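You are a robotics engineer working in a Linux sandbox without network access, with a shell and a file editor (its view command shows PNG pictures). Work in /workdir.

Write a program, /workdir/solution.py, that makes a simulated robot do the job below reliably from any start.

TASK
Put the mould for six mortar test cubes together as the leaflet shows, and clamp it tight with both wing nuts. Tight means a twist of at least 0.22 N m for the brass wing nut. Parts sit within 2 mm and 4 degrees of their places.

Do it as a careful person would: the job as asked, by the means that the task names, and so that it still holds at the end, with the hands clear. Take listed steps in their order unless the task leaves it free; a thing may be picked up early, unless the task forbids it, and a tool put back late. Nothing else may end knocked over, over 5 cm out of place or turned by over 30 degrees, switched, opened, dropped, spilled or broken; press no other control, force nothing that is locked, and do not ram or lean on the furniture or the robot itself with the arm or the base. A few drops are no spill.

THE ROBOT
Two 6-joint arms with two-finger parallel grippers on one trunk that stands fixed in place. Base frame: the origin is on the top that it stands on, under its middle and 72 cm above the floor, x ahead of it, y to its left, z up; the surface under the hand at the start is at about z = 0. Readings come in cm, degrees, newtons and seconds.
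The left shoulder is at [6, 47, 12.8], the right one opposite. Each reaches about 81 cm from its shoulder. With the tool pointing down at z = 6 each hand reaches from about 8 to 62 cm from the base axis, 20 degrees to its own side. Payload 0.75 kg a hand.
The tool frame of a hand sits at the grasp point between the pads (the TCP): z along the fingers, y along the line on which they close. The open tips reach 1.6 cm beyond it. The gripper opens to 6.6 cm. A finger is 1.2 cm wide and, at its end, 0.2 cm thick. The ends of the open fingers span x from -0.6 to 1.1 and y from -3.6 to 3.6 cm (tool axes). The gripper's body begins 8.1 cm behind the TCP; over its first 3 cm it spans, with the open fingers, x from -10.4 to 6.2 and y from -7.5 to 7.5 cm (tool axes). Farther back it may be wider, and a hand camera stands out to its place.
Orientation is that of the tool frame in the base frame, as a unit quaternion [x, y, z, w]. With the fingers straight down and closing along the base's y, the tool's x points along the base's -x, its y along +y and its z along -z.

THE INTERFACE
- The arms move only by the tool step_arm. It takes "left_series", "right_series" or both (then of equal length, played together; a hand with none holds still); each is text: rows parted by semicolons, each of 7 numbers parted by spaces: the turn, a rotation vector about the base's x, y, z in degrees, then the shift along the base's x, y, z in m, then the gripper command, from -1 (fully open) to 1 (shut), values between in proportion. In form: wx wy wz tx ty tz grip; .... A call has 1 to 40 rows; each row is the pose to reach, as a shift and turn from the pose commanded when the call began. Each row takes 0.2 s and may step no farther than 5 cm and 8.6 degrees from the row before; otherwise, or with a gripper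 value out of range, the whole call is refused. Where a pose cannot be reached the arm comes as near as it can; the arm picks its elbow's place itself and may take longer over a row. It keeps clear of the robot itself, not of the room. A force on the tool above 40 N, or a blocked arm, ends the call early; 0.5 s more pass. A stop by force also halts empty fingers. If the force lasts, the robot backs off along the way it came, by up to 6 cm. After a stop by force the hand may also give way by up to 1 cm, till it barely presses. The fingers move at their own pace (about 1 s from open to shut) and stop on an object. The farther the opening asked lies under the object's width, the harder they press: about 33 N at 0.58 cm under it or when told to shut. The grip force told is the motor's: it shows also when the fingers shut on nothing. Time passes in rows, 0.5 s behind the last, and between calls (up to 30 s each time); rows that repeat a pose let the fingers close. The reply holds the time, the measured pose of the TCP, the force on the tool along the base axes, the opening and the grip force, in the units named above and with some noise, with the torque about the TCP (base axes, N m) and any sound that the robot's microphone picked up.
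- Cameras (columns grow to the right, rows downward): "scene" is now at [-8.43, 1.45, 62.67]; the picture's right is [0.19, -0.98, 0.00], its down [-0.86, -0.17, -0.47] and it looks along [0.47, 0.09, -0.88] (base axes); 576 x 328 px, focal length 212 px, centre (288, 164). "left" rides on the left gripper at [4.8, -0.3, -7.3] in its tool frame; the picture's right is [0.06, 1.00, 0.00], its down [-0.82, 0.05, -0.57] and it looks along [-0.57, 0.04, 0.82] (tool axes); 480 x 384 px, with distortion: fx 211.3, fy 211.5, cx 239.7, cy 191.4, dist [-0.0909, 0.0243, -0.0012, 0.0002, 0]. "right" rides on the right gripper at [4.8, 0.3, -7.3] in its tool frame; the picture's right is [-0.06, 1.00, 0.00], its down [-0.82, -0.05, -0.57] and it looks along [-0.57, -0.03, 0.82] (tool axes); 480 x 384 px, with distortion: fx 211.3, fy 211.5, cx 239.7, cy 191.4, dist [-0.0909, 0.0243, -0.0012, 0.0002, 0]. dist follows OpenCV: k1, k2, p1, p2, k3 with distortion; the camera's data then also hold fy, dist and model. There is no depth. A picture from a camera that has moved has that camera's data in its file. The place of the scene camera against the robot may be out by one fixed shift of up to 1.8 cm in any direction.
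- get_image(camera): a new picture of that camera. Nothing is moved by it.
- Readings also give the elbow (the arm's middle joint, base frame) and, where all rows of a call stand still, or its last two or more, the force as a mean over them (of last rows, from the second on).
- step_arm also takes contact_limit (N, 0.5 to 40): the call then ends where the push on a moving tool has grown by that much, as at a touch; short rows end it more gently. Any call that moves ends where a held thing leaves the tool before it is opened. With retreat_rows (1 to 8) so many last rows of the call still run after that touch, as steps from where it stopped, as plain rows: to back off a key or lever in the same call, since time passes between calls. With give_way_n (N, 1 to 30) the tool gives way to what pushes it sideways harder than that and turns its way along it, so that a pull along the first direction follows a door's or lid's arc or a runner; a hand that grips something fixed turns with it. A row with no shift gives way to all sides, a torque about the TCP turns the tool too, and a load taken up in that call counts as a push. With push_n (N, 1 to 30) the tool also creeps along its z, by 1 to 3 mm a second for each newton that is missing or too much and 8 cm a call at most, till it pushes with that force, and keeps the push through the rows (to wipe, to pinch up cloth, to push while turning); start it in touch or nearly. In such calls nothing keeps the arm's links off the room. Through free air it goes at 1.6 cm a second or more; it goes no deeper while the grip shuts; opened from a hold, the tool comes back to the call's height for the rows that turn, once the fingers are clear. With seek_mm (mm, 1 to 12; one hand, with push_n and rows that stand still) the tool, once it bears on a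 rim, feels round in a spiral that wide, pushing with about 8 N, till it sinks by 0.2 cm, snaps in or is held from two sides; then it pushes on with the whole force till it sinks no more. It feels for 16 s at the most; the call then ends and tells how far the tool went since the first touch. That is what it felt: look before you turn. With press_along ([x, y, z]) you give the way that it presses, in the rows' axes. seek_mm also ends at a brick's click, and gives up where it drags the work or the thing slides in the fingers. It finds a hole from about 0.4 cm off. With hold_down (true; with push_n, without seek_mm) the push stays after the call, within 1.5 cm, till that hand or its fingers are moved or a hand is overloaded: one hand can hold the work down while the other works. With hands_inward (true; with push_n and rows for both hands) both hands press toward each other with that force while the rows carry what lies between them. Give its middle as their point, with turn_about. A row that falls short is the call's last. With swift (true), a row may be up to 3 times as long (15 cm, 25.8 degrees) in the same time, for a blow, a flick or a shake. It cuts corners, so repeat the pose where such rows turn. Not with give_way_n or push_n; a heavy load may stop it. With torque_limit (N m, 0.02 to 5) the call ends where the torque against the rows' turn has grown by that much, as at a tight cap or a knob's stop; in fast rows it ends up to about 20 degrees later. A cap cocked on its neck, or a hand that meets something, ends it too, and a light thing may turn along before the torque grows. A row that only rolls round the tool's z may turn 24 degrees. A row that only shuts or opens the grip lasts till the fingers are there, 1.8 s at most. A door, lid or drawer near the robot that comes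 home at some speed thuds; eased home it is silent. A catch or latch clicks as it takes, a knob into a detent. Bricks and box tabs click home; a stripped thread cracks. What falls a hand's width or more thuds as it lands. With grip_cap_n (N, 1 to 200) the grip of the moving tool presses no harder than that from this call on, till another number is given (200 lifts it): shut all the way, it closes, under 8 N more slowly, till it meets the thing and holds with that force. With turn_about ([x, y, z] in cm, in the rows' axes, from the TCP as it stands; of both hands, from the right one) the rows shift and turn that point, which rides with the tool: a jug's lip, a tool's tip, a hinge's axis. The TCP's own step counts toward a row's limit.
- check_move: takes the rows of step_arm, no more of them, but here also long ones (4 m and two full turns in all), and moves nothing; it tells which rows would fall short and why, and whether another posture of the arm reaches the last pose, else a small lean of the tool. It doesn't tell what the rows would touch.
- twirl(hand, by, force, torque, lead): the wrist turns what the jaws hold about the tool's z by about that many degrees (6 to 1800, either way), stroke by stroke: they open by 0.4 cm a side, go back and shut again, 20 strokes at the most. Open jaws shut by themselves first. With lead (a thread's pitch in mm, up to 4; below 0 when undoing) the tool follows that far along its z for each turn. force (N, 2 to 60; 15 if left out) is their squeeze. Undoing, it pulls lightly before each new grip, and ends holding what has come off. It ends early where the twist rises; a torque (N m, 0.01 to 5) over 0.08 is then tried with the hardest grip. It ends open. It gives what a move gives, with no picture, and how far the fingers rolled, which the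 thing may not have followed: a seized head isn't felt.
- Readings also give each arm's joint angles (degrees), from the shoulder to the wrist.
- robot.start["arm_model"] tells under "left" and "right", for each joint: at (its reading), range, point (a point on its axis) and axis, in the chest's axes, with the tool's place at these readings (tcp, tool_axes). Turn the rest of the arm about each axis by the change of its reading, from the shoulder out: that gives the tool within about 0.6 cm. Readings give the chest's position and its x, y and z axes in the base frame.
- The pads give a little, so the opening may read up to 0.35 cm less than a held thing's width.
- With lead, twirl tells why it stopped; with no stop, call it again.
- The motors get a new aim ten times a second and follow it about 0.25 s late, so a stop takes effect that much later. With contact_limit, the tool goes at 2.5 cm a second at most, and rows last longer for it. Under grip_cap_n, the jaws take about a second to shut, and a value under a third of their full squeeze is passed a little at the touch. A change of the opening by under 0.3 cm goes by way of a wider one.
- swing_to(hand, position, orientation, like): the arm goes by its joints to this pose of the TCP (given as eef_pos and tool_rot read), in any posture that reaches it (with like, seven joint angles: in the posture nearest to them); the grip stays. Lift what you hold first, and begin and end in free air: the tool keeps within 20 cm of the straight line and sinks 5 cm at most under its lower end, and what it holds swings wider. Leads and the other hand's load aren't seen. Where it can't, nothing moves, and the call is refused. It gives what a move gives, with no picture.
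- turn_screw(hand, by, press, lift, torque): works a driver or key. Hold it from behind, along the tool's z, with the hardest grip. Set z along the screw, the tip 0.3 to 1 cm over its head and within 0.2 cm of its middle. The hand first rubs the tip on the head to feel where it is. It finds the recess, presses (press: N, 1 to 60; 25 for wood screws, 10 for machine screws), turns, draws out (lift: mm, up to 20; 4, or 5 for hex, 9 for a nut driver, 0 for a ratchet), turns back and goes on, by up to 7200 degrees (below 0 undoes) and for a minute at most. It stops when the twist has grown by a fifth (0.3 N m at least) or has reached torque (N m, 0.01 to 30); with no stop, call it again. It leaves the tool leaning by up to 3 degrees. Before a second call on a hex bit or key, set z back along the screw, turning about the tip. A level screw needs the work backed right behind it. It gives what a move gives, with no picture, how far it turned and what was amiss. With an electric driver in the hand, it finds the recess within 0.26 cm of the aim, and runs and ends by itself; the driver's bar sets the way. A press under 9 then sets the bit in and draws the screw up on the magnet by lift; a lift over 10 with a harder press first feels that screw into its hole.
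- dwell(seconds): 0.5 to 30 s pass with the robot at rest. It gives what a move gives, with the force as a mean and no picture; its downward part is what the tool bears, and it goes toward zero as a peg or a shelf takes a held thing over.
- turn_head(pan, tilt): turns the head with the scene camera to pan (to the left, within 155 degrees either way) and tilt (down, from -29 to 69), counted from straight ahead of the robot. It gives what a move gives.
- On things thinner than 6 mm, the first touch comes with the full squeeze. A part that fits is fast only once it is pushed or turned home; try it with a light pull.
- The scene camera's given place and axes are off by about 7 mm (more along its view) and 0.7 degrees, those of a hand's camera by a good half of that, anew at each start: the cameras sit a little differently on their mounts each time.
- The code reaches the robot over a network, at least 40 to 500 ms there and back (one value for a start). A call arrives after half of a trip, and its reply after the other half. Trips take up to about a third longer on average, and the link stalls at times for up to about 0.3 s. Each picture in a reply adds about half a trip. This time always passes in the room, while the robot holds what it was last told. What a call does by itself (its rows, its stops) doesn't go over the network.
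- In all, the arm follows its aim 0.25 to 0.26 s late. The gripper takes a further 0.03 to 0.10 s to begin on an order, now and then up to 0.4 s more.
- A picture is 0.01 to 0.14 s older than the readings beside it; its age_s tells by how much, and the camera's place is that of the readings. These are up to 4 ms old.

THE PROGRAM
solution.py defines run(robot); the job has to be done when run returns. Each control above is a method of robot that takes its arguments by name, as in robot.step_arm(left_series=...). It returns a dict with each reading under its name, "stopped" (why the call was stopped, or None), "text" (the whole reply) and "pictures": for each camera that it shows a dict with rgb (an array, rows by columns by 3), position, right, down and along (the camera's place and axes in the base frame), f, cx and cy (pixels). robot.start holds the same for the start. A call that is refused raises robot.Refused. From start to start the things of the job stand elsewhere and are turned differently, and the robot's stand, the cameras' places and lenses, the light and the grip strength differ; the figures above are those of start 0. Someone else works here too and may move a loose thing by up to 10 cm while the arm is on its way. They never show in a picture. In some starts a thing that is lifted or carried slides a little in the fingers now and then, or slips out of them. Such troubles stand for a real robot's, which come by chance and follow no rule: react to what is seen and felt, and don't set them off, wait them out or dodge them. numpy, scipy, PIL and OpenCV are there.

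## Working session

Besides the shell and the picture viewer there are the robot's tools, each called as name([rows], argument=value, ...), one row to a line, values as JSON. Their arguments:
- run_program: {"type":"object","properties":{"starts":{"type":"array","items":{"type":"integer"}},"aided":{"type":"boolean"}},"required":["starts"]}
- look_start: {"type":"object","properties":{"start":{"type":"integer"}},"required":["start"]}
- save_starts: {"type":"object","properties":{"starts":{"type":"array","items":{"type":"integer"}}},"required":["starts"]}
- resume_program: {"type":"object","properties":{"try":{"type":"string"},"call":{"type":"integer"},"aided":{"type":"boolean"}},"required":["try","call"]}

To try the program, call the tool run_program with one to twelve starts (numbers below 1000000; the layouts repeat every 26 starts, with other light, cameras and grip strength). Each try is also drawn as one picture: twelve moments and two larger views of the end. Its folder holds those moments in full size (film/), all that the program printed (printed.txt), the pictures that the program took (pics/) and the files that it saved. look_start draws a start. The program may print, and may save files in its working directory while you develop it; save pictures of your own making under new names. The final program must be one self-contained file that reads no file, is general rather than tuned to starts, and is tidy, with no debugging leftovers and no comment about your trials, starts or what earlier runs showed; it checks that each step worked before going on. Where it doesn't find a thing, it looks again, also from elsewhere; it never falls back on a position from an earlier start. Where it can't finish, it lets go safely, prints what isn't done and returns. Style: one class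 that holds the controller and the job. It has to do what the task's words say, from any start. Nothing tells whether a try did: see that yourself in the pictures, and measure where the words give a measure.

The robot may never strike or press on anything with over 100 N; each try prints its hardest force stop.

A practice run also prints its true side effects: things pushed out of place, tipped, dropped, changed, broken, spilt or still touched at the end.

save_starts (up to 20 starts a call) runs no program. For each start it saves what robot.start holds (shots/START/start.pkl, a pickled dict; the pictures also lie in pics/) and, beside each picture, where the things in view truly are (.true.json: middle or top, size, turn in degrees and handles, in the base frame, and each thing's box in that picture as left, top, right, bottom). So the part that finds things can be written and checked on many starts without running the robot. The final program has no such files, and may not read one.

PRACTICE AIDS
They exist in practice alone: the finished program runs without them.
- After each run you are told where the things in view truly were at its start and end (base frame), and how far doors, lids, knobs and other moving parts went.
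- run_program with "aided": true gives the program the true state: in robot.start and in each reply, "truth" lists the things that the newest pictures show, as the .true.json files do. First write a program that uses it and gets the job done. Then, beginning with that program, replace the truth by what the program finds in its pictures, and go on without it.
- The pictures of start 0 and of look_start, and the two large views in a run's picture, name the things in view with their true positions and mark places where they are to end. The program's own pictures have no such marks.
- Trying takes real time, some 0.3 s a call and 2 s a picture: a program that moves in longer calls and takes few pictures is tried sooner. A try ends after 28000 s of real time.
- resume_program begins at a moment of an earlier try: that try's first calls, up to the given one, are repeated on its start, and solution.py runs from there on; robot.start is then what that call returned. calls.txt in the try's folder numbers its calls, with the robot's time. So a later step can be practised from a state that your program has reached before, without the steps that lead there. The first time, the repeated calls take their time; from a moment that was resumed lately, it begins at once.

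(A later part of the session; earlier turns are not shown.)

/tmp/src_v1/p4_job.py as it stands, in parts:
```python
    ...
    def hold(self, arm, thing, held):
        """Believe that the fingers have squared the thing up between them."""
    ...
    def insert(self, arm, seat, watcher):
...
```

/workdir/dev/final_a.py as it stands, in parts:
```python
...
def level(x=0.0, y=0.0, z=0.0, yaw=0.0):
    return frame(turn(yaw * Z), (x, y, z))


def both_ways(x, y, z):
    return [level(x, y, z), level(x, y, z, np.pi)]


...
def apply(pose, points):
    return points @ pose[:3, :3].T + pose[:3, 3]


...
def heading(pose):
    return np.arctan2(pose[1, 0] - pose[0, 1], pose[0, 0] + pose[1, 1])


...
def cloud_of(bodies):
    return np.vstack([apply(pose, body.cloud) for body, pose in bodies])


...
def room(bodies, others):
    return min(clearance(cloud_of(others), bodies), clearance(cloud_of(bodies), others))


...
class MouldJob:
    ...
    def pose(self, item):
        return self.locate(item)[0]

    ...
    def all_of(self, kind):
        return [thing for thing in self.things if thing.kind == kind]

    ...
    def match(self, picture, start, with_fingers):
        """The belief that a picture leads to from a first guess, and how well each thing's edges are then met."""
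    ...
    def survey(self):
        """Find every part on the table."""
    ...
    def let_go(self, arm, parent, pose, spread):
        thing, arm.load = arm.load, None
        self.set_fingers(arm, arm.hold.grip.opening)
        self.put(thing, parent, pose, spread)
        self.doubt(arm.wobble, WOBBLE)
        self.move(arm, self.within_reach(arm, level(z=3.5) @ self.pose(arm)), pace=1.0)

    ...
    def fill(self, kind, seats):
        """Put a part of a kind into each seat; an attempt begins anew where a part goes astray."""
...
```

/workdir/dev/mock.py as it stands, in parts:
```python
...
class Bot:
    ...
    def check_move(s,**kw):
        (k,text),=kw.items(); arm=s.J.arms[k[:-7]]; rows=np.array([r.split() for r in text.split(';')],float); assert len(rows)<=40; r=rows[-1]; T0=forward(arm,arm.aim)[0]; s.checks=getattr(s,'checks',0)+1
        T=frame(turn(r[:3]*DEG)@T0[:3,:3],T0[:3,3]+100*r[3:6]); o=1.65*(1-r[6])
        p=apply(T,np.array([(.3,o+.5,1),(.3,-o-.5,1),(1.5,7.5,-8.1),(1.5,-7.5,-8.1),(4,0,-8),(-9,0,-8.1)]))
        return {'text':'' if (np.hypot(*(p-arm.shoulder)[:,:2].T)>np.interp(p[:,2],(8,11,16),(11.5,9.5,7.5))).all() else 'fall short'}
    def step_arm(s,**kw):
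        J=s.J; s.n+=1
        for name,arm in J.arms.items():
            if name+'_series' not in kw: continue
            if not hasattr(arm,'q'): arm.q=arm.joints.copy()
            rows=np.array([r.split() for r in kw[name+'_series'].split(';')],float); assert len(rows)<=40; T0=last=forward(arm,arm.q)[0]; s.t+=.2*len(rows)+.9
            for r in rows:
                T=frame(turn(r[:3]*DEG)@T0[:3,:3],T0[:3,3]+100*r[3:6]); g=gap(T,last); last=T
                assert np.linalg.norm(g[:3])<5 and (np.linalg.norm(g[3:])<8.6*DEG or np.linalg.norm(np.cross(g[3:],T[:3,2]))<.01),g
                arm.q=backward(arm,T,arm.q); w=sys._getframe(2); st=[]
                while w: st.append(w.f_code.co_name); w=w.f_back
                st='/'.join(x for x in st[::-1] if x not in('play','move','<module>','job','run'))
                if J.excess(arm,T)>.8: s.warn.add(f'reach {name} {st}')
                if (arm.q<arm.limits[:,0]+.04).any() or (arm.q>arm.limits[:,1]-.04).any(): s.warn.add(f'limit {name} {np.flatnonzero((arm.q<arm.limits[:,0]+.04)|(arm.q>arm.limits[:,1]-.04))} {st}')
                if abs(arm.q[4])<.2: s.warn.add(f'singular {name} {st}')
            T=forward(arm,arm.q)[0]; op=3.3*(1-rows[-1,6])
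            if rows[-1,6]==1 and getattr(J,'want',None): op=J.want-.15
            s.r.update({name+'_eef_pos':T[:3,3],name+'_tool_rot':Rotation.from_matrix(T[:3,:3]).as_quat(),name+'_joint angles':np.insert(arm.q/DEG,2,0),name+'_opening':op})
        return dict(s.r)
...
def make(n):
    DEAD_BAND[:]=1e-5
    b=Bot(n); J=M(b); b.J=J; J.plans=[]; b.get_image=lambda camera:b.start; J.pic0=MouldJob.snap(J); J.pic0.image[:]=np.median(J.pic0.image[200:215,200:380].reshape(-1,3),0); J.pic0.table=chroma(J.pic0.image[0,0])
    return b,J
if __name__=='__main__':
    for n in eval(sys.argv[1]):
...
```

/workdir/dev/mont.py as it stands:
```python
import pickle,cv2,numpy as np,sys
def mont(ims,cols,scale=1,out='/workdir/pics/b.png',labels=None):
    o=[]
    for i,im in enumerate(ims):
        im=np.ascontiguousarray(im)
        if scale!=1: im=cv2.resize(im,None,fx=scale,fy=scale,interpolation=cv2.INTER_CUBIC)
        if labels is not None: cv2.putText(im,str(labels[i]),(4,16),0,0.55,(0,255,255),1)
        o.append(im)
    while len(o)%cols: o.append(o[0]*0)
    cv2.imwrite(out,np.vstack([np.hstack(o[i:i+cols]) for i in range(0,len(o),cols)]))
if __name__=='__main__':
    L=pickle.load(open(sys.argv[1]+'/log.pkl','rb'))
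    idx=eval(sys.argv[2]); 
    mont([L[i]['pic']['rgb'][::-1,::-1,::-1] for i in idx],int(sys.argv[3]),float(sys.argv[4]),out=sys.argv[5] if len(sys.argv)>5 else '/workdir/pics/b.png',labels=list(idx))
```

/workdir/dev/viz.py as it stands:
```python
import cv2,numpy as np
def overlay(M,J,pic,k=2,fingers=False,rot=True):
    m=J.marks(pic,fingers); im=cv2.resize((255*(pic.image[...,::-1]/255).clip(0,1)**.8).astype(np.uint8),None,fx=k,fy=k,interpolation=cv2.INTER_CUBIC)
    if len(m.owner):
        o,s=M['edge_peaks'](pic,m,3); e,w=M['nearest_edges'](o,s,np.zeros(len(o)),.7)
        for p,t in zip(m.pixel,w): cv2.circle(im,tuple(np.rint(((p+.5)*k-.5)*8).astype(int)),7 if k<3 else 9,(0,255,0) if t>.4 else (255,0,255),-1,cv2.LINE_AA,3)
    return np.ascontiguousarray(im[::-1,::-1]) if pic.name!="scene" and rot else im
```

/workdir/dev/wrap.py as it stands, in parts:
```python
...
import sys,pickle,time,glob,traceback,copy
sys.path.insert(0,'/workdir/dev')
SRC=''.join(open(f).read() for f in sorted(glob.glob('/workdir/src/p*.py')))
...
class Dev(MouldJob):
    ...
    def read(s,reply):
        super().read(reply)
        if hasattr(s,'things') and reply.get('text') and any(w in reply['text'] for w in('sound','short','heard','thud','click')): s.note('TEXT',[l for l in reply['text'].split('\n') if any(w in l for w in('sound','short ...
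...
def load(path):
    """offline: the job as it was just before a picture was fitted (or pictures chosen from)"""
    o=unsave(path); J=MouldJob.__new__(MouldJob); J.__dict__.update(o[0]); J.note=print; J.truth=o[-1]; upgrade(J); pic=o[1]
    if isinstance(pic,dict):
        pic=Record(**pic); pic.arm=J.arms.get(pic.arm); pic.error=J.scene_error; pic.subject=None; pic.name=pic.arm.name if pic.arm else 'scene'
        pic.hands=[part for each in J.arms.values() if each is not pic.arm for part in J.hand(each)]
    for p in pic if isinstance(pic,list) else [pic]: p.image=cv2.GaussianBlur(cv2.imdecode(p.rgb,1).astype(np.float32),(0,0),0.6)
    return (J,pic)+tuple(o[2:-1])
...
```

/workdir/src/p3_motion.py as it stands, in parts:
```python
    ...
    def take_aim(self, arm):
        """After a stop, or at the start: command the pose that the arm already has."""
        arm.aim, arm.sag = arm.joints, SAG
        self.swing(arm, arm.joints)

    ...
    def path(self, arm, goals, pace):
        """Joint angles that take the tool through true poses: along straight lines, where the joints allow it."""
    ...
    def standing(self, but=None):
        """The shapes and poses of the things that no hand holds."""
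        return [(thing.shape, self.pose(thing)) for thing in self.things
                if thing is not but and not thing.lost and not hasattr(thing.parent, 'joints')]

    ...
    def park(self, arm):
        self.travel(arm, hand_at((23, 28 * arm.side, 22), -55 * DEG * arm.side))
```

```bash
cd /workdir; cat > /tmp/c.py <<'E'
import sys; sys.path.insert(0,'/workdir/dev')
from wrap import *
import re,collections
o=pickle.load(open('runs/033_start1/checks.pkl','rb'))
c=collections.Counter(re.sub(r'[-\d.]+','#',x[-1])[:260] for x in o)
for k,v in c.most_common(9): print(v,k)
print([x[-1] for x in o if 'short' in x[-1]][5])
E
python3 /tmp/c.py; sed -n '/^def finger_shape/,/^def hand_bodies/p;/^WRIST_LENGTH/p;/^def wrist_from/,/^def grip_command/p;/^def line/,$p' src/p1_geometry.py
```

```text
448 every row is in reach
87 right hand would fall short: row # (row #: the arm would meet the robot's body; short by # cm and # degrees; no clear posture reaches the last pose from here; it does with the tool turned by [#, #, #] degrees about the base axes)
62 right hand would fall short: row #, # (row #: the arm would meet the robot's body; short by # cm and # degrees; no clear posture reaches the last pose from here)
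52 right hand would fall short: row #, # (row #: the arm would meet the robot's body; short by # cm and # degrees; no clear posture reaches the last pose from here; it does with the tool turned by [#, #, #] degrees about the base axes)
8 right hand would fall short: row #, #, #, # (row #: joint # at its end (# is at the shoulder); short by # cm and # degrees; another posture of the arm reaches the last pose)
8 right hand would fall short: row #, #, #, #, #, # (row #: joint # at its end (# is at the shoulder); short by # cm and # degrees; another posture of the arm reaches the last pose)
5 right hand would fall short: row #, #, # (row #: joint # at its end (# is at the shoulder); short by # cm and # degrees; another posture of the arm reaches the last pose)
5 right hand would fall short: row #, # (row #: joint # at its end (# is at the shoulder); short by # cm and # degrees; another posture of the arm reaches the last pose)
4 right hand would fall short: row #, #, #, #, # (row #: joint # at its end (# is at the shoulder); short by # cm and # degrees; another posture of the arm reaches the last pose)
right hand would fall short: row 11, 12 (row 11: the arm would meet the robot's body; short by 3.5 cm and 0.0 degrees; no clear posture reaches the last pose from here)
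def finger_shape(side):
    """One finger in the tool's axes, with its pad at y = 0."""
    mirror = np.array([1, side, 1])
    outlines = [((-0.195, 0.018, 1.35), (-2.139, 0.559, -4.0), (-1, -1, 0)),
                ((-0.15, -0.007, 1.518), (0.70, -0.008, 1.622), (0, 0, 1)),
                ((0.94, 0.323, 1.3), (1.792, 2.207, -3.0), (0.5, 1, 0))]
    edges = [edge(a * mirror, b * mirror, unit(out * mirror), -unit(out * mirror)) for a, b, out in outlines]
    blade = [(-0.2, 0, 1.52), (-0.2, 0.2, 1.52), (0.75, 0, 1.62), (0.75, 0.2, 1.62), (0.95, 0, 1.3), (0.95, 0.32, 1.3),
             (-3.25, 0.85, -7), (-3.05, 2.25, -7), (1.8, 2.25, -2.95), (2.05, 0.35, -3.5), (1.9, 2.85, -7)]
    knuckle = [(1.7, 2.2, -2.9), (2.1, 0.35, -3.6), (3.1, 0.6, -4.9), (3.2, 2.0, -4.7), (1.9, 3.3, -4.7),
               (3.3, 3.1, -5.6), (3.2, 0.7, -6.6), (-1.9, 4.9, -7.5), (2.9, 3.9, -7), (-1.9, 0.9, -7.5)]
    return shape('black', edges, [np.array(blade) * mirror, np.array(knuckle) * mirror], halo=0.14)


SHAPES = {'plate': plate_shape(), 'rack': rack_shape(), 'partition': partition_shape(), 'yoke': yoke_shape(),
          'nut': nut_shape(), 'middle wall': wall_shape('green', 9.5, 5.6, True),
          'outer wall': wall_shape('blue', 12.0, STUD_Y, False)}
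FINGERS = {side: finger_shape(side) for side in (1, -1)}
GRIPPER = shape('black', [], [box((-3.5, -7.5, -22), (6.2, 7.5, -8.1)), box((-10.4, -2.5, -20), (0, 2.5, -8.1)),
                              box((3.5, -2.2, -8.1), (6.2, 2.2, -7))])
TRUNK = shape('black', [], [block(4, 4, 30), block(6, 6, 13, at=(6, 47)), block(6, 6, 13, at=(6, -47))])


def hand_bodies(tool, opening):
WRIST_LENGTH, WRIST_REACH, NEAREST = 19.97, 57.0, 17.5
def wrist_from_shoulder(arm, pose):
    return pose[:3, 3] - WRIST_LENGTH * pose[:3, 2] - arm.shoulder


def bearing(arm, pose):
    """The way in which the arm points when the tool has this pose."""
    return np.arctan2(*wrist_from_shoulder(arm, pose)[1::-1])


def hand_angles(arm, pose):
    """The tool's yaw, counted within half a turn of the arm's bearing, and its tilt vector."""
    upright = pose @ DOWN
    yaw = bearing(arm, pose) + wrap(heading(upright) - bearing(arm, pose))
    return yaw, turn_vector(turn(-yaw * Z) @ upright[:3, :3])


def usual_posture(arm, joints):
    """Whether the joints are clear of their ends, and the wrist is bent the usual way."""
    return (joints[4] > 18 * DEG and abs(joints[3]) < 2.0
            and (np.abs(joints - arm.limits.mean(1)) < np.ptp(arm.limits, axis=1) / 2 - 7 * DEG).all())


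def usual_joints(arm, pose):
    """Joint angles for a tool pose, found from the arm's usual posture."""
    swing = bearing(arm, pose) - bearing(arm, arm.home_tool)
    twist = hand_angles(arm, pose)[0] - hand_angles(arm, arm.home_tool)[0] - swing
    return backward(arm, pose, arm.home + np.r_[swing, 0, 0, 0, 0, twist] * np.sign(arm.axes[:, 2]))


def within_limits(arm, pose):
    """Whether the arm's usual posture gives this tool pose."""
    joints = usual_joints(arm, pose)
    return np.abs(gap(pose, forward(arm, joints)[0])).max() < 0.05 and usual_posture(arm, joints)


def grip_command(opening):
def line(arm, start, goal, pace):
    """Tool poses for the rows of a straight move."""
    (yaw, tilt), (last_yaw, last_tilt) = hand_angles(arm, start), hand_angles(arm, goal)
    shift = goal[:3, 3] - start[:3, 3]
    turning = np.hypot(last_yaw - yaw, np.linalg.norm(last_tilt - tilt))
    return [level(*start[:3, 3] + part * shift, yaw + part * (last_yaw - yaw))
            @ spin(tilt + part * (last_tilt - tilt)) @ DOWN
            for part in eased(max(np.linalg.norm(shift) / pace, turning / (6.5 * DEG)))]
```

```bash
cd /workdir; cat > /tmp/c.py <<'E'
import sys; sys.path.insert(0,'/workdir/dev')
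from wrap import *
from scipy.optimize import minimize
import re
o=[x for x in pickle.load(open('runs/033_start1/checks.pkl','rb')) if 'joint' not in x[-1]]
T=np.array([x[1] for x in o]); y=np.array(['short' not in x[-1] for x in o]); S=np.array([6,-47,0])
print('only earlier rows fail',sum('short' in x[-1] and str(len(x[3])) not in x[-1].split('(')[0] for x in o))
def pts(L): return np.einsum('nij,kj->nki',T[:,:3,:3],np.array(L,float))+T[:,None,:3,3]-S
p=pts([(.3,2.5,1),(.3,-2.5,1),(1.5,7.5,-8.1),(1.5,-7.5,-8.1),(4,0,-8),(-9,0,-8.1)])
old=(np.hypot(p[...,0],p[...,1])>np.interp(p[...,2],(8,11,16),(11.5,9.5,7.5))).all(1)
print(len(y),'old acc',(old==y).mean(),'false ok',(old&~y).sum(),'false no',(~old&y).sum())
def marg(v):
    p=pts([(v[0],v[1],1),(v[0],-v[1],1),(v[2],v[3],-8.5),(v[2],-v[3],-8.5),(v[4],0,-8),(v[5],0,v[6]),(v[7],v[8],-4),(v[7],-v[8],-4)])
    def bx(cx,hx,hy,h,r):
        q=np.stack([abs(p[...,0]-cx)-hx+r,abs(p[...,1])-hy+r],-1); d=np.linalg.norm(q.clip(0),axis=-1)+q.max(-1).clip(None,0)-r
        return np.maximum(d,p[...,2]-h)
    return np.minimum(bx(*v[9:14]),bx(*v[14:19])).min(1)
v0=np.array([.3,2.5,1.5,7.5,5,-9,-9,1,4, 0,11,11,6,8, 0,8,8,16,6.]); r=np.random.default_rng(0); best=None
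for k in range(12):
    f=lambda v:np.logaddexp(0,-marg(v)*(2*y-1)*3).sum()+.02*((v-v0)**2).sum()
    s=minimize(f,v0+r.normal(size=19)*1.5*(k>0),method='L-BFGS-B',options=dict(maxiter=80))
    if best is None or s.fun<best.fun: best=s
print(best.fun,best.x.round(2).tolist(),((marg(best.x)>0)==y).mean())
E
python3 /tmp/c.py
```

```text
only earlier rows fail 0
657 old acc 0.832572298325723 false ok 102 false no 8
88.87723351432048 [-0.9, 0.63, -0.27, 6.31, 3.11, -8.35, -10.63, 0.12, 4.16, -1.85, 15.13, 12.82, 9.52, 11.87, -0.77, 10.93, 10.22, 15.44, 8.61] 0.9482496194824962
```

```bash
cd /workdir; cat > /tmp/c2.py <<'E'
import sys,json; sys.path.insert(0,'/workdir/dev')
from wrap import *
for f,kind,c,tr in pickle.load(open('dev/cases.pkl','rb')):
    if '029_' in f and kind!='partition':
        n=int(f.split('start')[1].split('/')[0])%26
        T=json.load(open(f'shots/{n}/pics/000_scene.true.json'))['things']
        print(f[14:],tr['centre'],tr['yaw'],[(t['centre'][:2],t['yaw']) for t in T if t['name']==tr['name']])
for k in('nut','yoke','wall'):
    P=np.array([t['centre'][:2] for n in range(26) for t in json.load(open(f'shots/{n}/pics/000_scene.true.json'))['things'] if k in t['name']])
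    d=np.hypot(P[:,0]-6,abs(P[:,1])-47); print(k,P.min(0),P.max(0),np.sort(d)[:4],d.max())
E
python3 /tmp/c2.py
python3 - <<'E'
s=open('/workdir/dev/mock.py').read()
a=s.index("        p=apply(T,np.array([(.3,o+.5"); b=s.index("    def step_arm")
s=s[:a]+'''        v=[-0.9, 0.63+o-2, -0.27, 6.31, 3.11, -8.35, -10.63, 0.12, 4.16+o-2, -1.85, 15.13, 12.82, 9.52, 11.87, -0.77, 10.93, 10.22, 15.44, 8.61]
        p=apply(T,np.array([(v[0],v[1],1),(v[0],-v[1],1),(v[2],v[3],-8.5),(v[2],-v[3],-8.5),(v[4],0,-8),(v[5],0,v[6]),(v[7],v[8],-4),(v[7],-v[8],-4)]))-arm.shoulder*(1,1,0)
        def bx(cx,hx,hy,h,r):
            q=np.stack([abs(p[...,0]-cx)-hx+r,abs(p[...,1])-hy+r],-1); d=np.linalg.norm(q.clip(0),axis=-1)+q.max(-1).clip(None,0)-r
            return np.maximum(d,p[...,2]-h)
        return {'text':'' if np.minimum(bx(*v[9:14]),bx(*v[14:19])).min()>0 else 'fall short'}
'''+s[b:]
open('/workdir/dev/mock.py','w').write(s)
E
cat > dev/cover.py <<'E'
"""offline: a part is moved by up to 10 cm; is there a route?"""
import sys; sys.path.insert(0,'/workdir/dev')
from mock import *
from multiprocessing import Pool
SEATS={'middle wall':both_ways(0,0,PLATE_TOP),'outer wall':[level(-WALL_X,0,PLATE_TOP),level(WALL_X,0,PLATE_TOP,np.pi)],'partition':[level(x,y,PLATE_TOP) for x in(3.1,-3.1) for y in GROOVES],
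 'yoke':both_ways(0,-STUD_Y,YOKE_FOOT)+both_ways(0,STUD_Y,YOKE_FOOT),'nut':both_ways(0,-STUD_Y,NUT_FOOT)+both_ways(0,STUD_Y,NUT_FOOT)}
def one(a):
    kind,k=a; r=np.random.default_rng(k); b,J=make(k%26)
    for arm in J.arms.values(): J.take_aim(arm)
    J.survey(); [J.park(x) for x in J.arms.values()]
    J.screw_down=lambda hold,seat: J.let_go(hold.arm,J.plate,seat,SEATED)
    for q in SEATS:
        if q==kind: break
        for t,s in zip(J.all_of(q),SEATS[q][::2 if q=='yoke' else 1]): J.put(t,J.plate,s,SEATED); t.waits=False
    t=J.all_of(kind)[r.integers(len(J.all_of(kind)))]
    for _ in range(200):
        d,a=r.uniform(4,10),r.uniform(0,6.3); pose=level(d*np.cos(a),d*np.sin(a))@J.pose(t); c=cloud_of([(t.shape,pose)])
        if room([(t.shape,pose)],J.standing(but=t))>1 and min(np.hypot(*(c-x.shoulder)[:,:2].T).min() for x in J.arms.values())>12 and np.hypot(*c[:,:2].T).min()>6.5 and c[:,0].min()>-3 and c[:,0].max()<58 and abs(c[:,1]).max()<60: break
    else: return
    J.put(t,None,pose,ON_TABLE); t0=time.process_time()
    try: J.fill(kind,SEATS[kind])
    except RuntimeError as e: b.warn.add('ERR '+str(e))
    if b.warn or 'v' in sys.argv[3:] and any('~' in p for p in J.plans): print(kind[:4],k,pose[:2,3].round(1),'%.0f'%(heading(pose)/DEG),'d%.1f'%min(np.hypot(*(pose[:3,3]-x.shoulder)[:2]) for x in J.arms.values()),'r%.1f'%room([(t.shape,pose)],J.standing(but=t)),'k%d cpu%.0f'%(getattr(b,'checks',0),time.process_time()-t0),' '.join(J.plans),*[w.replace('_bootstrap/_launch/','').split('one/')[-1] if 'ERR' in w else w.split(' /')[0][:18]+w[-30:] for w in sorted(b.warn)][:2],flush=True)
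    return any('ERR' in w for w in b.warn)
if __name__=='__main__':
    for kind in sys.argv[1].split(','):
        R=[x for x in Pool(2).map(one,[(kind,k) for k in eval(sys.argv[2])],1) if x is not None]; print('==',kind,sum(R),'fail of',len(R))
E
time python3 dev/cover.py 'yoke,nut,middle wall,outer wall' 'range(52)' | cut -c1-200
```

```text
029_start110/ov/0423c.pkl [36.9, -31.6, 0.9] -95.0 [([36.7, -27.5], -94.0), ([41.6, -33.9], -98.0)]
029_start113/ov/0453c.pkl [29.3, -52.1, 0.9] -89.0 [([29.3, -36.2], -91.0), ([21.9, -47.6], -75.0)]
029_start125/ov/0657c.pkl [11.3, 14.9, 1.2] -114.0 [([14.1, 8.3], -108.0), ([14.0, 22.2], -60.0)]
029_start129/ov/0411c.pkl [30.4, -44.1, 0.9] -95.0 [([27.1, -37.3], -85.0), ([25.0, -44.3], -94.0)]
nut [3.70 8.30] [31.50 40.80] [14.04 14.22 16.07 16.23] 39.53858874567984
yoke [ 16.00 -48.10] [ 46.20 -23.60] [15.91 17.18 17.53 18.45] 43.12076066119428
wall [12.90 18.40] [50.60 47.30] [19.30 19.46 19.83 20.70] 47.406539633261566
yoke 1 [ 30.70 -38.60] -4 d26.1 r1.5 k5 cpu2 r0 r0>34,0 l0 reach left Pool/__ar/one/survey/overviews/travel
yoke 3 [ 39.30 -49.10] 10 d33.4 r1.5 k1 cpu3 r0 r0>12,-4 l0 reach left Pool/__ar/one/survey/overviews/travel
yoke 5 [ 32.70 -51.50] -23 d27.0 r1.5 k1 cpu2 r0 r0>14,0 l0 reach left Pool/__ar/one/survey/overviews/travel
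yoke 15 [ 11.60 -29.00] 38 d18.8 r1.5 k10 cpu2 r0 r10>12,10 l0 reach right Pool/_ar/one/survey/overviews/travel
yoke 21 [ 37.60 -38.50] 1 d32.7 r1.5 k2 cpu2 r0 r0>12,-6 l0 reach left Pool/__ar/one/survey/overviews/travel
yoke 24 [ 32.20 -33.20] -4 d29.6 r1.5 k6 cpu2 r0 r0>12,0 l0 reach right Pool/_ar/one/survey/overviews/travel
yoke 25 [ 31.20 -44.20] -4 d25.4 r1.5 k2 cpu2 r0 r0>12,0 l0 reach left Pool/__ar/one/survey/overviews/travel
yoke 27 [ 26.50 -38.80] -4 d22.1 r1.5 k5 cpu2 r0 r0>34,0 l0 reach left Pool/__ar/one/survey/overviews/travel
yoke 29 [ 30.50 -44.90] 10 d24.6 r1.5 k3 cpu3 r0 r0>12,-4 l0 reach left Pool/__ar/one/survey/overviews/travel
yoke 31 [ 29.70 -46.30] -23 d23.7 r1.5 k6 cpu1 r0 r0>14,0 l0 reach left Pool/__ar/one/survey/overviews/travel
yoke 41 [ 26.40 -34.80] 38 d23.8 r1.5 k2 cpu3 r0 r10>12,10 l0 reach right Pool/_ar/one/survey/overviews/travel
yoke 47 [ 24.50 -35.70] 1 d21.6 r1.4 k3 cpu4 r0 r0>12,-6 l0 reach left Pool/__ar/one/survey/overviews/travel
yoke 50 [ 15.10 -31.90] -19 d17.6 r1.5 k14 cpu4 r0 r30>12,0 l0 reach right Pool/_ar/one/survey/overviews/travel
yoke 51 [ 33.20 -39.50] 5 d28.2 r1.5 k6 cpu2 r0 r0>12,0 l0 reach left Pool/__ar/one/survey/overviews/travel
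== yoke 0 fail of 52
nut 1 [16.40 28.30] 53 d21.3 r1.5 k1 cpu2 l0 l0>34,0 r0 reach left Pool/__ar/one/survey/overviews/travel
nut 3 [ 8.50 15.40] -82 d31.7 r1.5 k0 cpu2 l0 l0>12,-0 r0 reach left Pool/__ar/one/survey/overviews/travel
nut 5 [ 1.50 20.50] 81 d26.9 r1.5 k0 cpu2 l0 l0>16,0 r0 reach left Pool/__ar/one/survey/overviews/travel
nut 15 [-0.10 29.20] -65 d18.8 r1.5 k2 cpu1 l0 l0 reach right Pool/_ar/one/survey/overviews/travel
nut 21 [12.30  0.90] 72 d46.5 r1.5 k0 cpu4 r20>18,-0 l0 l0>18,0 r0 reach left Pool/__ar/one/survey/overviews/travel
nut 24 [13.70 26.00] 81 d22.3 r1.5 k15 cpu3 l0 l5*>14,0 r0 reach right Pool/_ar/one/survey/overviews/travel
nut 25 [10.90 27.10] 69 d20.5 r1.5 k10 cpu3 l0 l0>14,0 r0 reach left Pool/__ar/one/survey/overviews/travel
nut 27 [14.60 24.80] 53 d23.9 r1.5 k0 cpu2 l0 l0>34,0 r0 reach left Pool/__ar/one/survey/overviews/travel
nut 29 [-0.30 19.60] -82 d28.1 r1.5 k0 cpu2 l0 l0>12,-0 r0 reach left Pool/__ar/one/survey/overviews/travel
nut 31 [ 8.30 17.50] 81 d29.6 r1.5 k0 cpu2 l0 l0>16,0 r0 reach left Pool/__ar/one/survey/overviews/travel
nut 41 [ 9.00 23.90] -65 d23.3 r1.5 k0 cpu1 l0 l0 reach right Pool/_ar/one/survey/overviews/travel
nut 47 [ 5.80 10.10] 72 d36.9 r1.5 k0 cpu3 r30+5>18,-0 l0 l0>18,0 r0 reach left Pool/__ar/one/survey/overviews/travel
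nut 51 [17.50 27.10] 69 d22.9 r1.5 k5 cpu2 l0 l0>14,0 r0 reach left Pool/__ar/one/survey/overviews/travel
nut 50 [19.40 50.20] 60 d13.8 r1.5 k25 cpu6 l0 l15*>12,0 r0 reach right Pool/_ar/one/survey/overviews/travel
== nut 0 fail of 52
midd 1 [34.70 30.60] 1 d33.0 r1.5 k0 cpu0 l0 reach left Pool/__ar/one/survey/overviews/travel
midd 3 [31.40 38.30] -17 d26.8 r1.5 k0 cpu0 l0 reach left Pool/__ar/one/survey/overviews/travel
midd 5 [48.10 19.40] 30 d50.3 r1.5 k0 cpu0 l0 reach left Pool/__ar/one/survey/overviews/travel
midd 15 [35.40 38.90] -4 d30.5 r1.5 k0 cpu0 l0 reach right Pool/_ar/one/survey/overviews/travel
midd 24 [43.50 39.60] -9 d38.2 r1.5 k0 cpu0 l0 reach right Pool/_ar/one/survey/overviews/travel
midd 25 [52.00 28.30] 7 d49.6 r1.5 k0 cpu0 l0 reach left Pool/__ar/one/survey/overviews/travel
midd 27 [30.40 23.40] 1 d33.9 r1.5 k0 cpu0 l0 reach left Pool/__ar/one/survey/overviews/travel
midd 21 [44.60 25.90] 3 d44.0 r1.4 k0 cpu3  ERR lost middle wallmake_room reach left Pool/__ar/one/survey/overviews/travel
midd 29 [30.30 40.90] -17 d25.0 r1.5 k0 cpu0 l0 reach left Pool/__ar/one/survey/overviews/travel
midd 31 [52.60 29.60] 30 d49.8 r1.5 k0 cpu0 l0 reach left Pool/__ar/one/survey/overviews/travel
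midd 41 [34.30 42.10] -4 d28.7 r1.5 k0 cpu0 l0 reach right Pool/_ar/one/survey/overviews/travel
midd 47 [32.60 35.50] 3 d29.0 r1.5 k0 cpu0 l0* reach left Pool/__ar/one/survey/overviews/travel
midd 51 [47.90 33.80] 7 d44.0 r1.5 k0 cpu0 l0 reach left Pool/__ar/one/survey/overviews/travel
midd 50 [53.00 28.80] -9 d50.4 r1.5 k0 cpu0 l0 reach right Pool/_ar/one/survey/overviews/travel
== middle wall 1 fail of 52
oute 1 [30.00 35.10] 0 d26.7 r1.5 k0 cpu1 l0 l0 reach left Pool/__ar/one/survey/overviews/travel
oute 3 [39.20 23.30] 2 d40.8 r1.5 k0 cpu1 l0 l0 reach left Pool/__ar/one/survey/overviews/travel
oute 5 [38.10 31.10] 1 d35.8 r1.5 k0 cpu1 l0 l10 reach left Pool/__ar/one/survey/overviews/travel
oute 15 [36.80 39.00] 11 d31.8 r1.5 k1 cpu1 l0 l0 reach right Pool/_ar/one/survey/overviews/travel
oute 21 [26.50 26.50] 2 d29.0 r1.5 k0 cpu1 l0 l10 reach left Pool/__ar/one/survey/overviews/travel
oute 25 [43.60 34.10] 0 d39.8 r1.5 k0 cpu1 l0 l0 reach left Pool/__ar/one/survey/overviews/travel
oute 27 [28.20 31.60] 0 d27.1 r1.5 k0 cpu1 l0 l0 reach left Pool/__ar/one/survey/overviews/travel
oute 24 [21.90 43.70] 4 d16.3 r1.3 k70 cpu3 l30* l0 reach right Pool/_ar/one/survey/overviews/travel
oute 29 [30.40 27.50] 2 d31.3 r1.2 k0 cpu1 l0 l0 reach left Pool/__ar/one/survey/overviews/travel
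oute 31 [36.70 30.50] 1 d34.8 r1.5 k0 cpu1 l0 l10 reach left Pool/__ar/one/survey/overviews/travel
oute 41 [46.60 47.00] 11 d40.6 r1.5 k1 cpu1 l0 l0 reach right Pool/_ar/one/survey/overviews/travel
oute 47 [21.30 31.70] 2 d21.6 r1.5 k1 cpu1 l0 l10 reach left Pool/__ar/one/survey/overviews/travel
oute 50 [41.90 42.90] 0 d36.2 r1.5 k1 cpu1 l0 l0 reach right Pool/_ar/one/survey/overviews/travel
oute 51 [28.20 38.20] 4 d23.9 r1.5 k0 cpu1 l0 l0 reach left Pool/__ar/one/survey/overviews/travel
== outer wall 0 fail of 52
real	2m41.724s
user	5m11.951s
sys	0m0.343s
```

```bash
cd /workdir; sed -i "s/if b.warn or 'v'/b.warn={w for w in b.warn if 'overviews' not in w}\n    if b.warn or 'v'/" dev/cover.py; awk '$4=="turn_head"{printf "%s(%s) ",$1,$2}' runs/031_start1007/calls.txt; echo; ls runs/031_start1007/pics | grep scene.png | tr '\n' ' '; cat > dev/pics.py <<'E'
"""pics.py RUN n1,n2,.. cols scale : the program's own pictures, upright"""
import sys,cv2,glob,numpy as np; sys.path.insert(0,'/workdir/dev')
from mont import mont
ns=list(eval(sys.argv[2])); fs=[f for n in ns for f in glob.glob(f'/workdir/runs/{sys.argv[1]}/pics/{n:03d}_*.png')]
ims=[cv2.imread(f)[::-1,::-1][84:,60:420] if 'scene' not in f else cv2.imread(f)[:300,108:468] for f in fs]
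mont([i.copy() for i in ims],int(sys.argv[3]),float(sys.argv[4]),labels=[f.split('/')[-1][:5] for f in fs])
E
```

```text
5(8.3) 43(87.7) 47(92.2) 225(386.8) 230(392.3) 796(1367.0) 800(1371.6) 
000_scene.png 007_scene.png 056_scene.png 060_scene.png 261_scene.png 266_scene.png 577_scene.png 784_scene.png 853_scene.png 857_scene.png 867_scene.png 
```

```bash
cd /workdir; ls runs/031_start1007/pics | grep png | awk -F_ '$1>=245 && $1<=345{printf "%s%s ",$1,substr($2,1,1)}'; echo; awk '$1>=215&&$1<=300{printf "%s:%s ",$1,substr($4,1,2)}' runs/031_start1007/calls.txt; python3 dev/pics.py 031_start1007 'range(250,312)' 6 0.55
```

```text
247r 253r 261s 266s 270r 272r 274r 275r 279r 281r 283r 288r 290r 293r 295l 297r 298l 304r 307r 310l 311r 313r 315r 317r 320r 322r 326r 328l 330r 331l 338r 340r 341l 
215:st 216:st 217:st 218:st 219:ge 220:st 221:sw 222:st 223:st 224:st 225:tu 226:ge 227:st 228:sw 229:st 230:tu 231:ge 232:st 233:st 234:st 235:ge 236:st 237:ge 238:st 239:ge 240:ge 241:st 242:st 243:ge 244:st 245:ge 246:st 247:ge 248:st 249:st 250:st 251:st 252:ge 253:st 254:ge 255:st 256:ge 257:st 258:ge 259:st 260:ge 261:ge 262:st 263:st 264:st 265:st 266:st 267:ge 268:st 269:ge 270:st 271:st 272:ge 273:ge 274:st 275:ge 276:st 277:ge 278:st 279:ge 280:st 281:st 282:ge 283:st 284:ge 285:st 286:st 287:ge 288:st 289:ge 290:st 291:ge 292:ge 293:st 294:st 295:st 296:st 297:st 298:st 299:ge 300:st 
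```

View /workdir/pics/b.png

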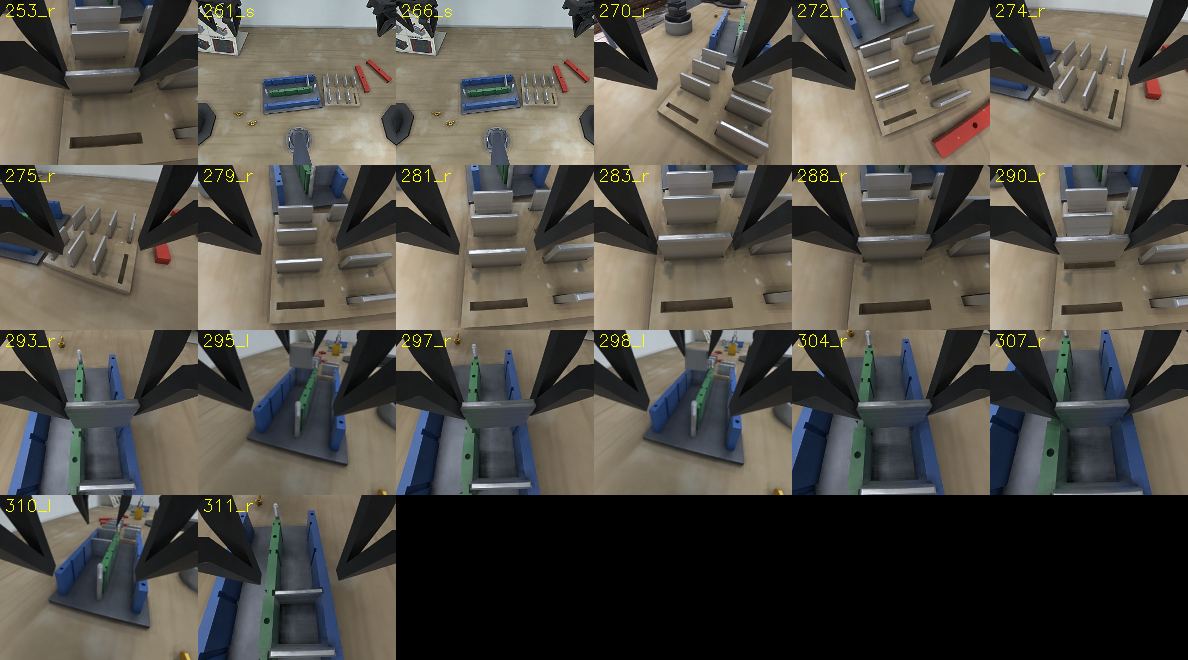

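```bash
cd /workdir; python3 dev/pics.py 031_start1007 'range(207,243)' 5 0.72
```

```text
(no output)
```

View /workdir/pics/b.png

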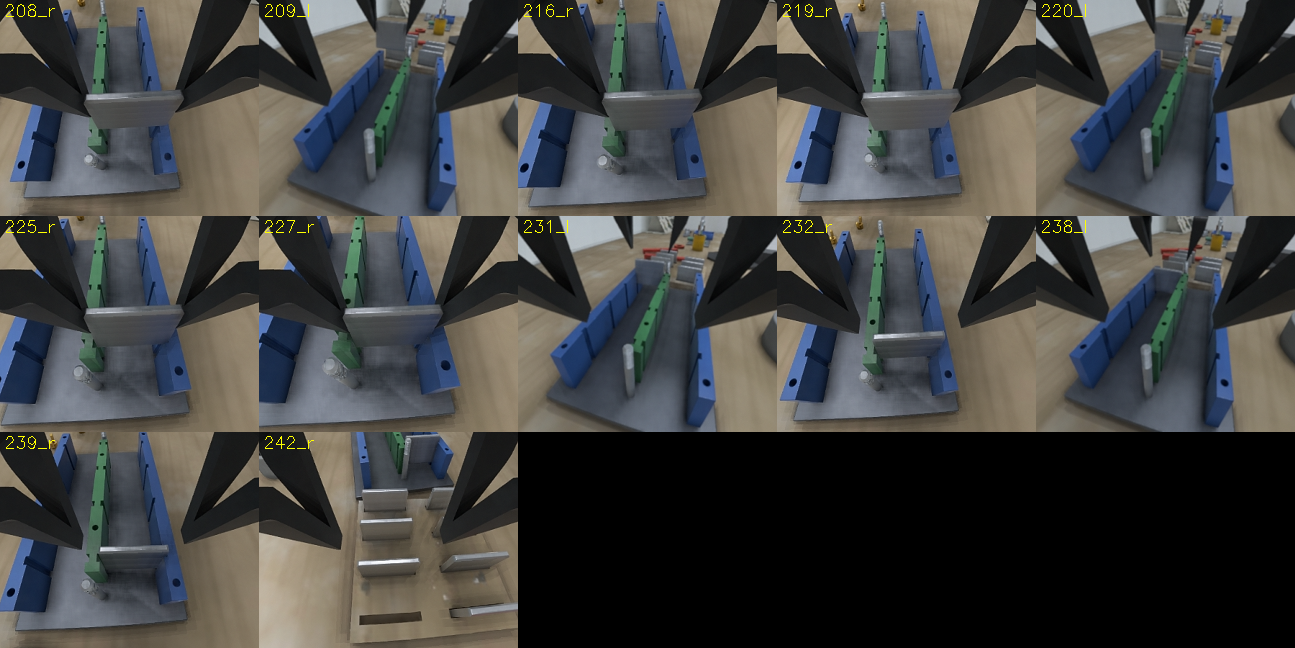

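```bash
cd /workdir; ls runs/031_start1007/pics | grep png | awk -F_ '$1>=150 && $1<=210 || $1>570 && $1<680{printf "%s%s ",$1,substr($2,1,1)}'; python3 - <<'E'
import sys,cv2,numpy as np; sys.path.insert(0,'/workdir/dev')
from mont import mont
P='/workdir/runs/031_start1007/pics/'
def c(f,x,y,w=150):
    i=cv2.imread(P+f)[::-1,::-1]; i=i[y:y+w*3//4,x:x+w]; i=(255*(i/255.)**.7).astype(np.uint8); return cv2.resize(i,(600,450),interpolation=cv2.INTER_CUBIC)
mont([c('232_right.png',170,230),c('239_right.png',170,220),c('242_right.png',180,60,100),c('311_right.png',170,271)],2,1.0)
E
```

```text
150l 154l 156l 160l 162l 167l 169r 172l 173r 178l 180l 184r 185l 187r 189r 192r 197r 199r 202r 206l 208r 209l 573l 574r 577s 580r 583r 585r 589r 591r 595r 600r 604l 607l 610l 612l 614l 617l 620r 622l 623r 628l 630l 634r 635l 639l 642l 644l 649l 651l 654l 655r 657l 658r 663l 665l 669l 675l 677l 
```

View /workdir/pics/b.png

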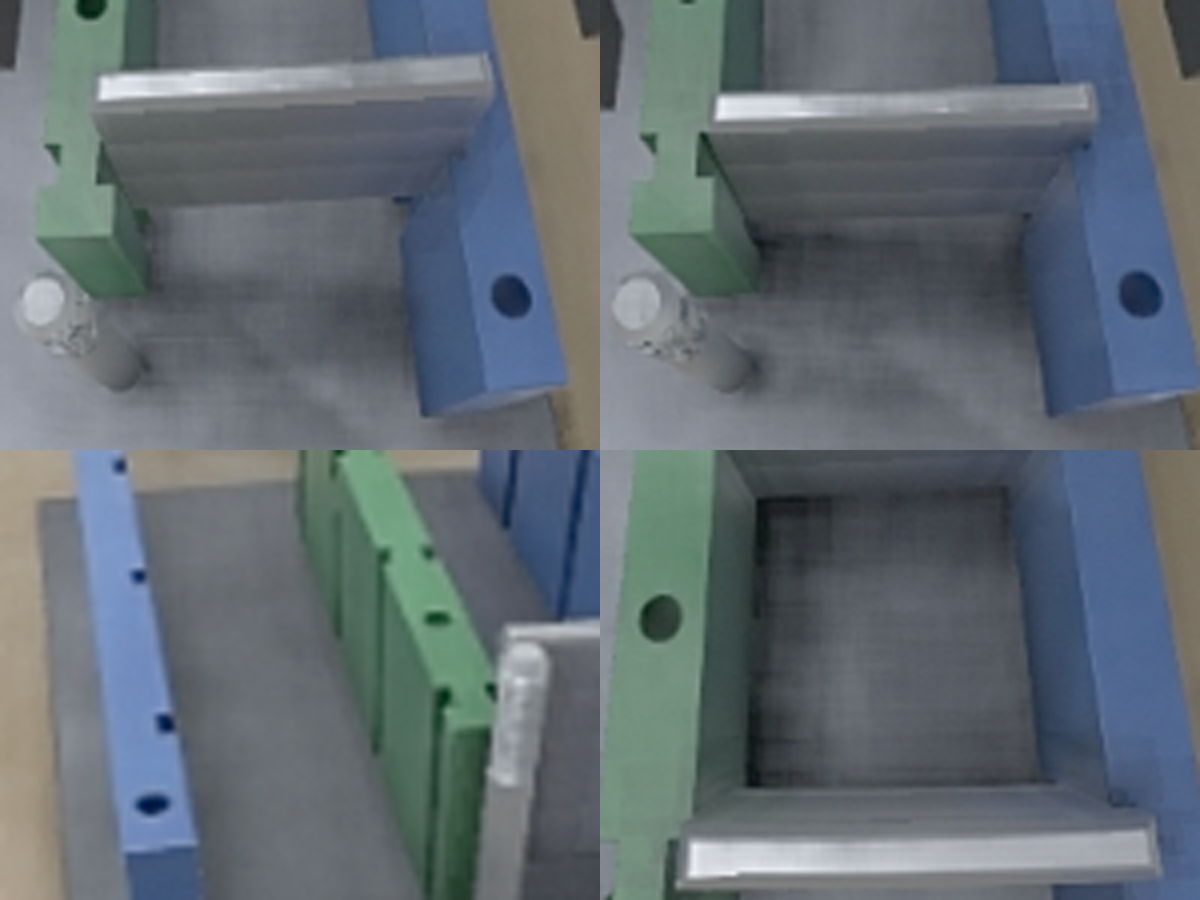

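```bash
cd /workdir; cat > dev/stat.py <<'E'
import sys,glob,re,numpy as np,collections
np.set_printoptions(precision=2,suppress=True,linewidth=200)
S=collections.defaultdict(list); B=collections.defaultdict(collections.Counter)
for f in sorted(glob.glob(f'/workdir/runs/{sys.argv[1]}*/log.txt')):
    b=0
    for l in open(f):
        if 'BLOCKED' in l: b+=1
        m=re.match(r'(\d+) t\d+ seated\? ([a-z ]+) \[(.*)\]',l)
        if m:
            v=np.array(m[3].split(),float); S[m[2]].append(v); B[m[2]][b]+=1
            if abs(v[2])>.12 or b>2: print(f.split('/')[3],m[1],m[2],v,'blocked',b)
            b=0
for k,v in S.items():
    v=np.array(v); v=v[v[:,2]<.3]; print(k,len(v),'sd',v.std(0),'max',abs(v).max(0),dict(B[k]))
E
mv dev/stat.py dev/seatstat.py; python3 dev/seatstat.py '0[23]'
```

```text
027_start31 216 partition [ 0.   -0.03  0.14  0.06 -0.   -0.05] blocked 0
028_start20 239 partition [-0.03 -0.03  0.01  0.27 -0.04 -0.08] blocked 5
028_start38 385 partition [ 0.02 -0.05  2.46  0.19 -0.14  0.1 ] blocked 0
028_start38 392 partition [ 0.05 -0.03  1.07 -0.25  0.05  0.02] blocked 0
028_start38 399 partition [ 0.03 -0.03  0.98 -0.27  0.03 -0.01] blocked 0
028_start38 406 partition [-0.02  0.1   0.19 -0.1  -0.04  0.04] blocked 0
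029_start120 220 partition [ 0.06 -0.02  0.05  0.12  0.14 -0.06] blocked 4
030_start222 244 partition [-0.    0.03  0.04 -0.15  0.01 -0.02] blocked 5
030_start222 374 partition [-0.04 -0.05  2.56 -0.22  0.05 -0.3 ] blocked 0
030_start225 553 partition [-0.03 -0.01 -0.17 -0.23 -0.04 -0.01] blocked 0
middle wall 33 sd [0.03 0.01 0.01 0.06 0.14 0.11] max [0.06 0.03 0.06 0.16 0.44 0.3 ] {0: 31, 1: 2}
outer wall 66 sd [0.03 0.03 0.03 0.12 0.17 0.09] max [0.08 0.08 0.1  0.27 0.43 0.19] {0: 66}
partition 237 sd [0.03 0.03 0.03 0.2  0.07 0.07] max [0.06 0.1  0.19 0.48 0.27 0.26] {0: 210, 1: 26, 2: 2, 5: 2, 4: 1}
yoke 44 sd [0.03 0.03 0.02 0.03 0.16 0.24] max [0.07 0.07 0.04 0.09 0.37 1.04] {0: 43, 1: 1}
```

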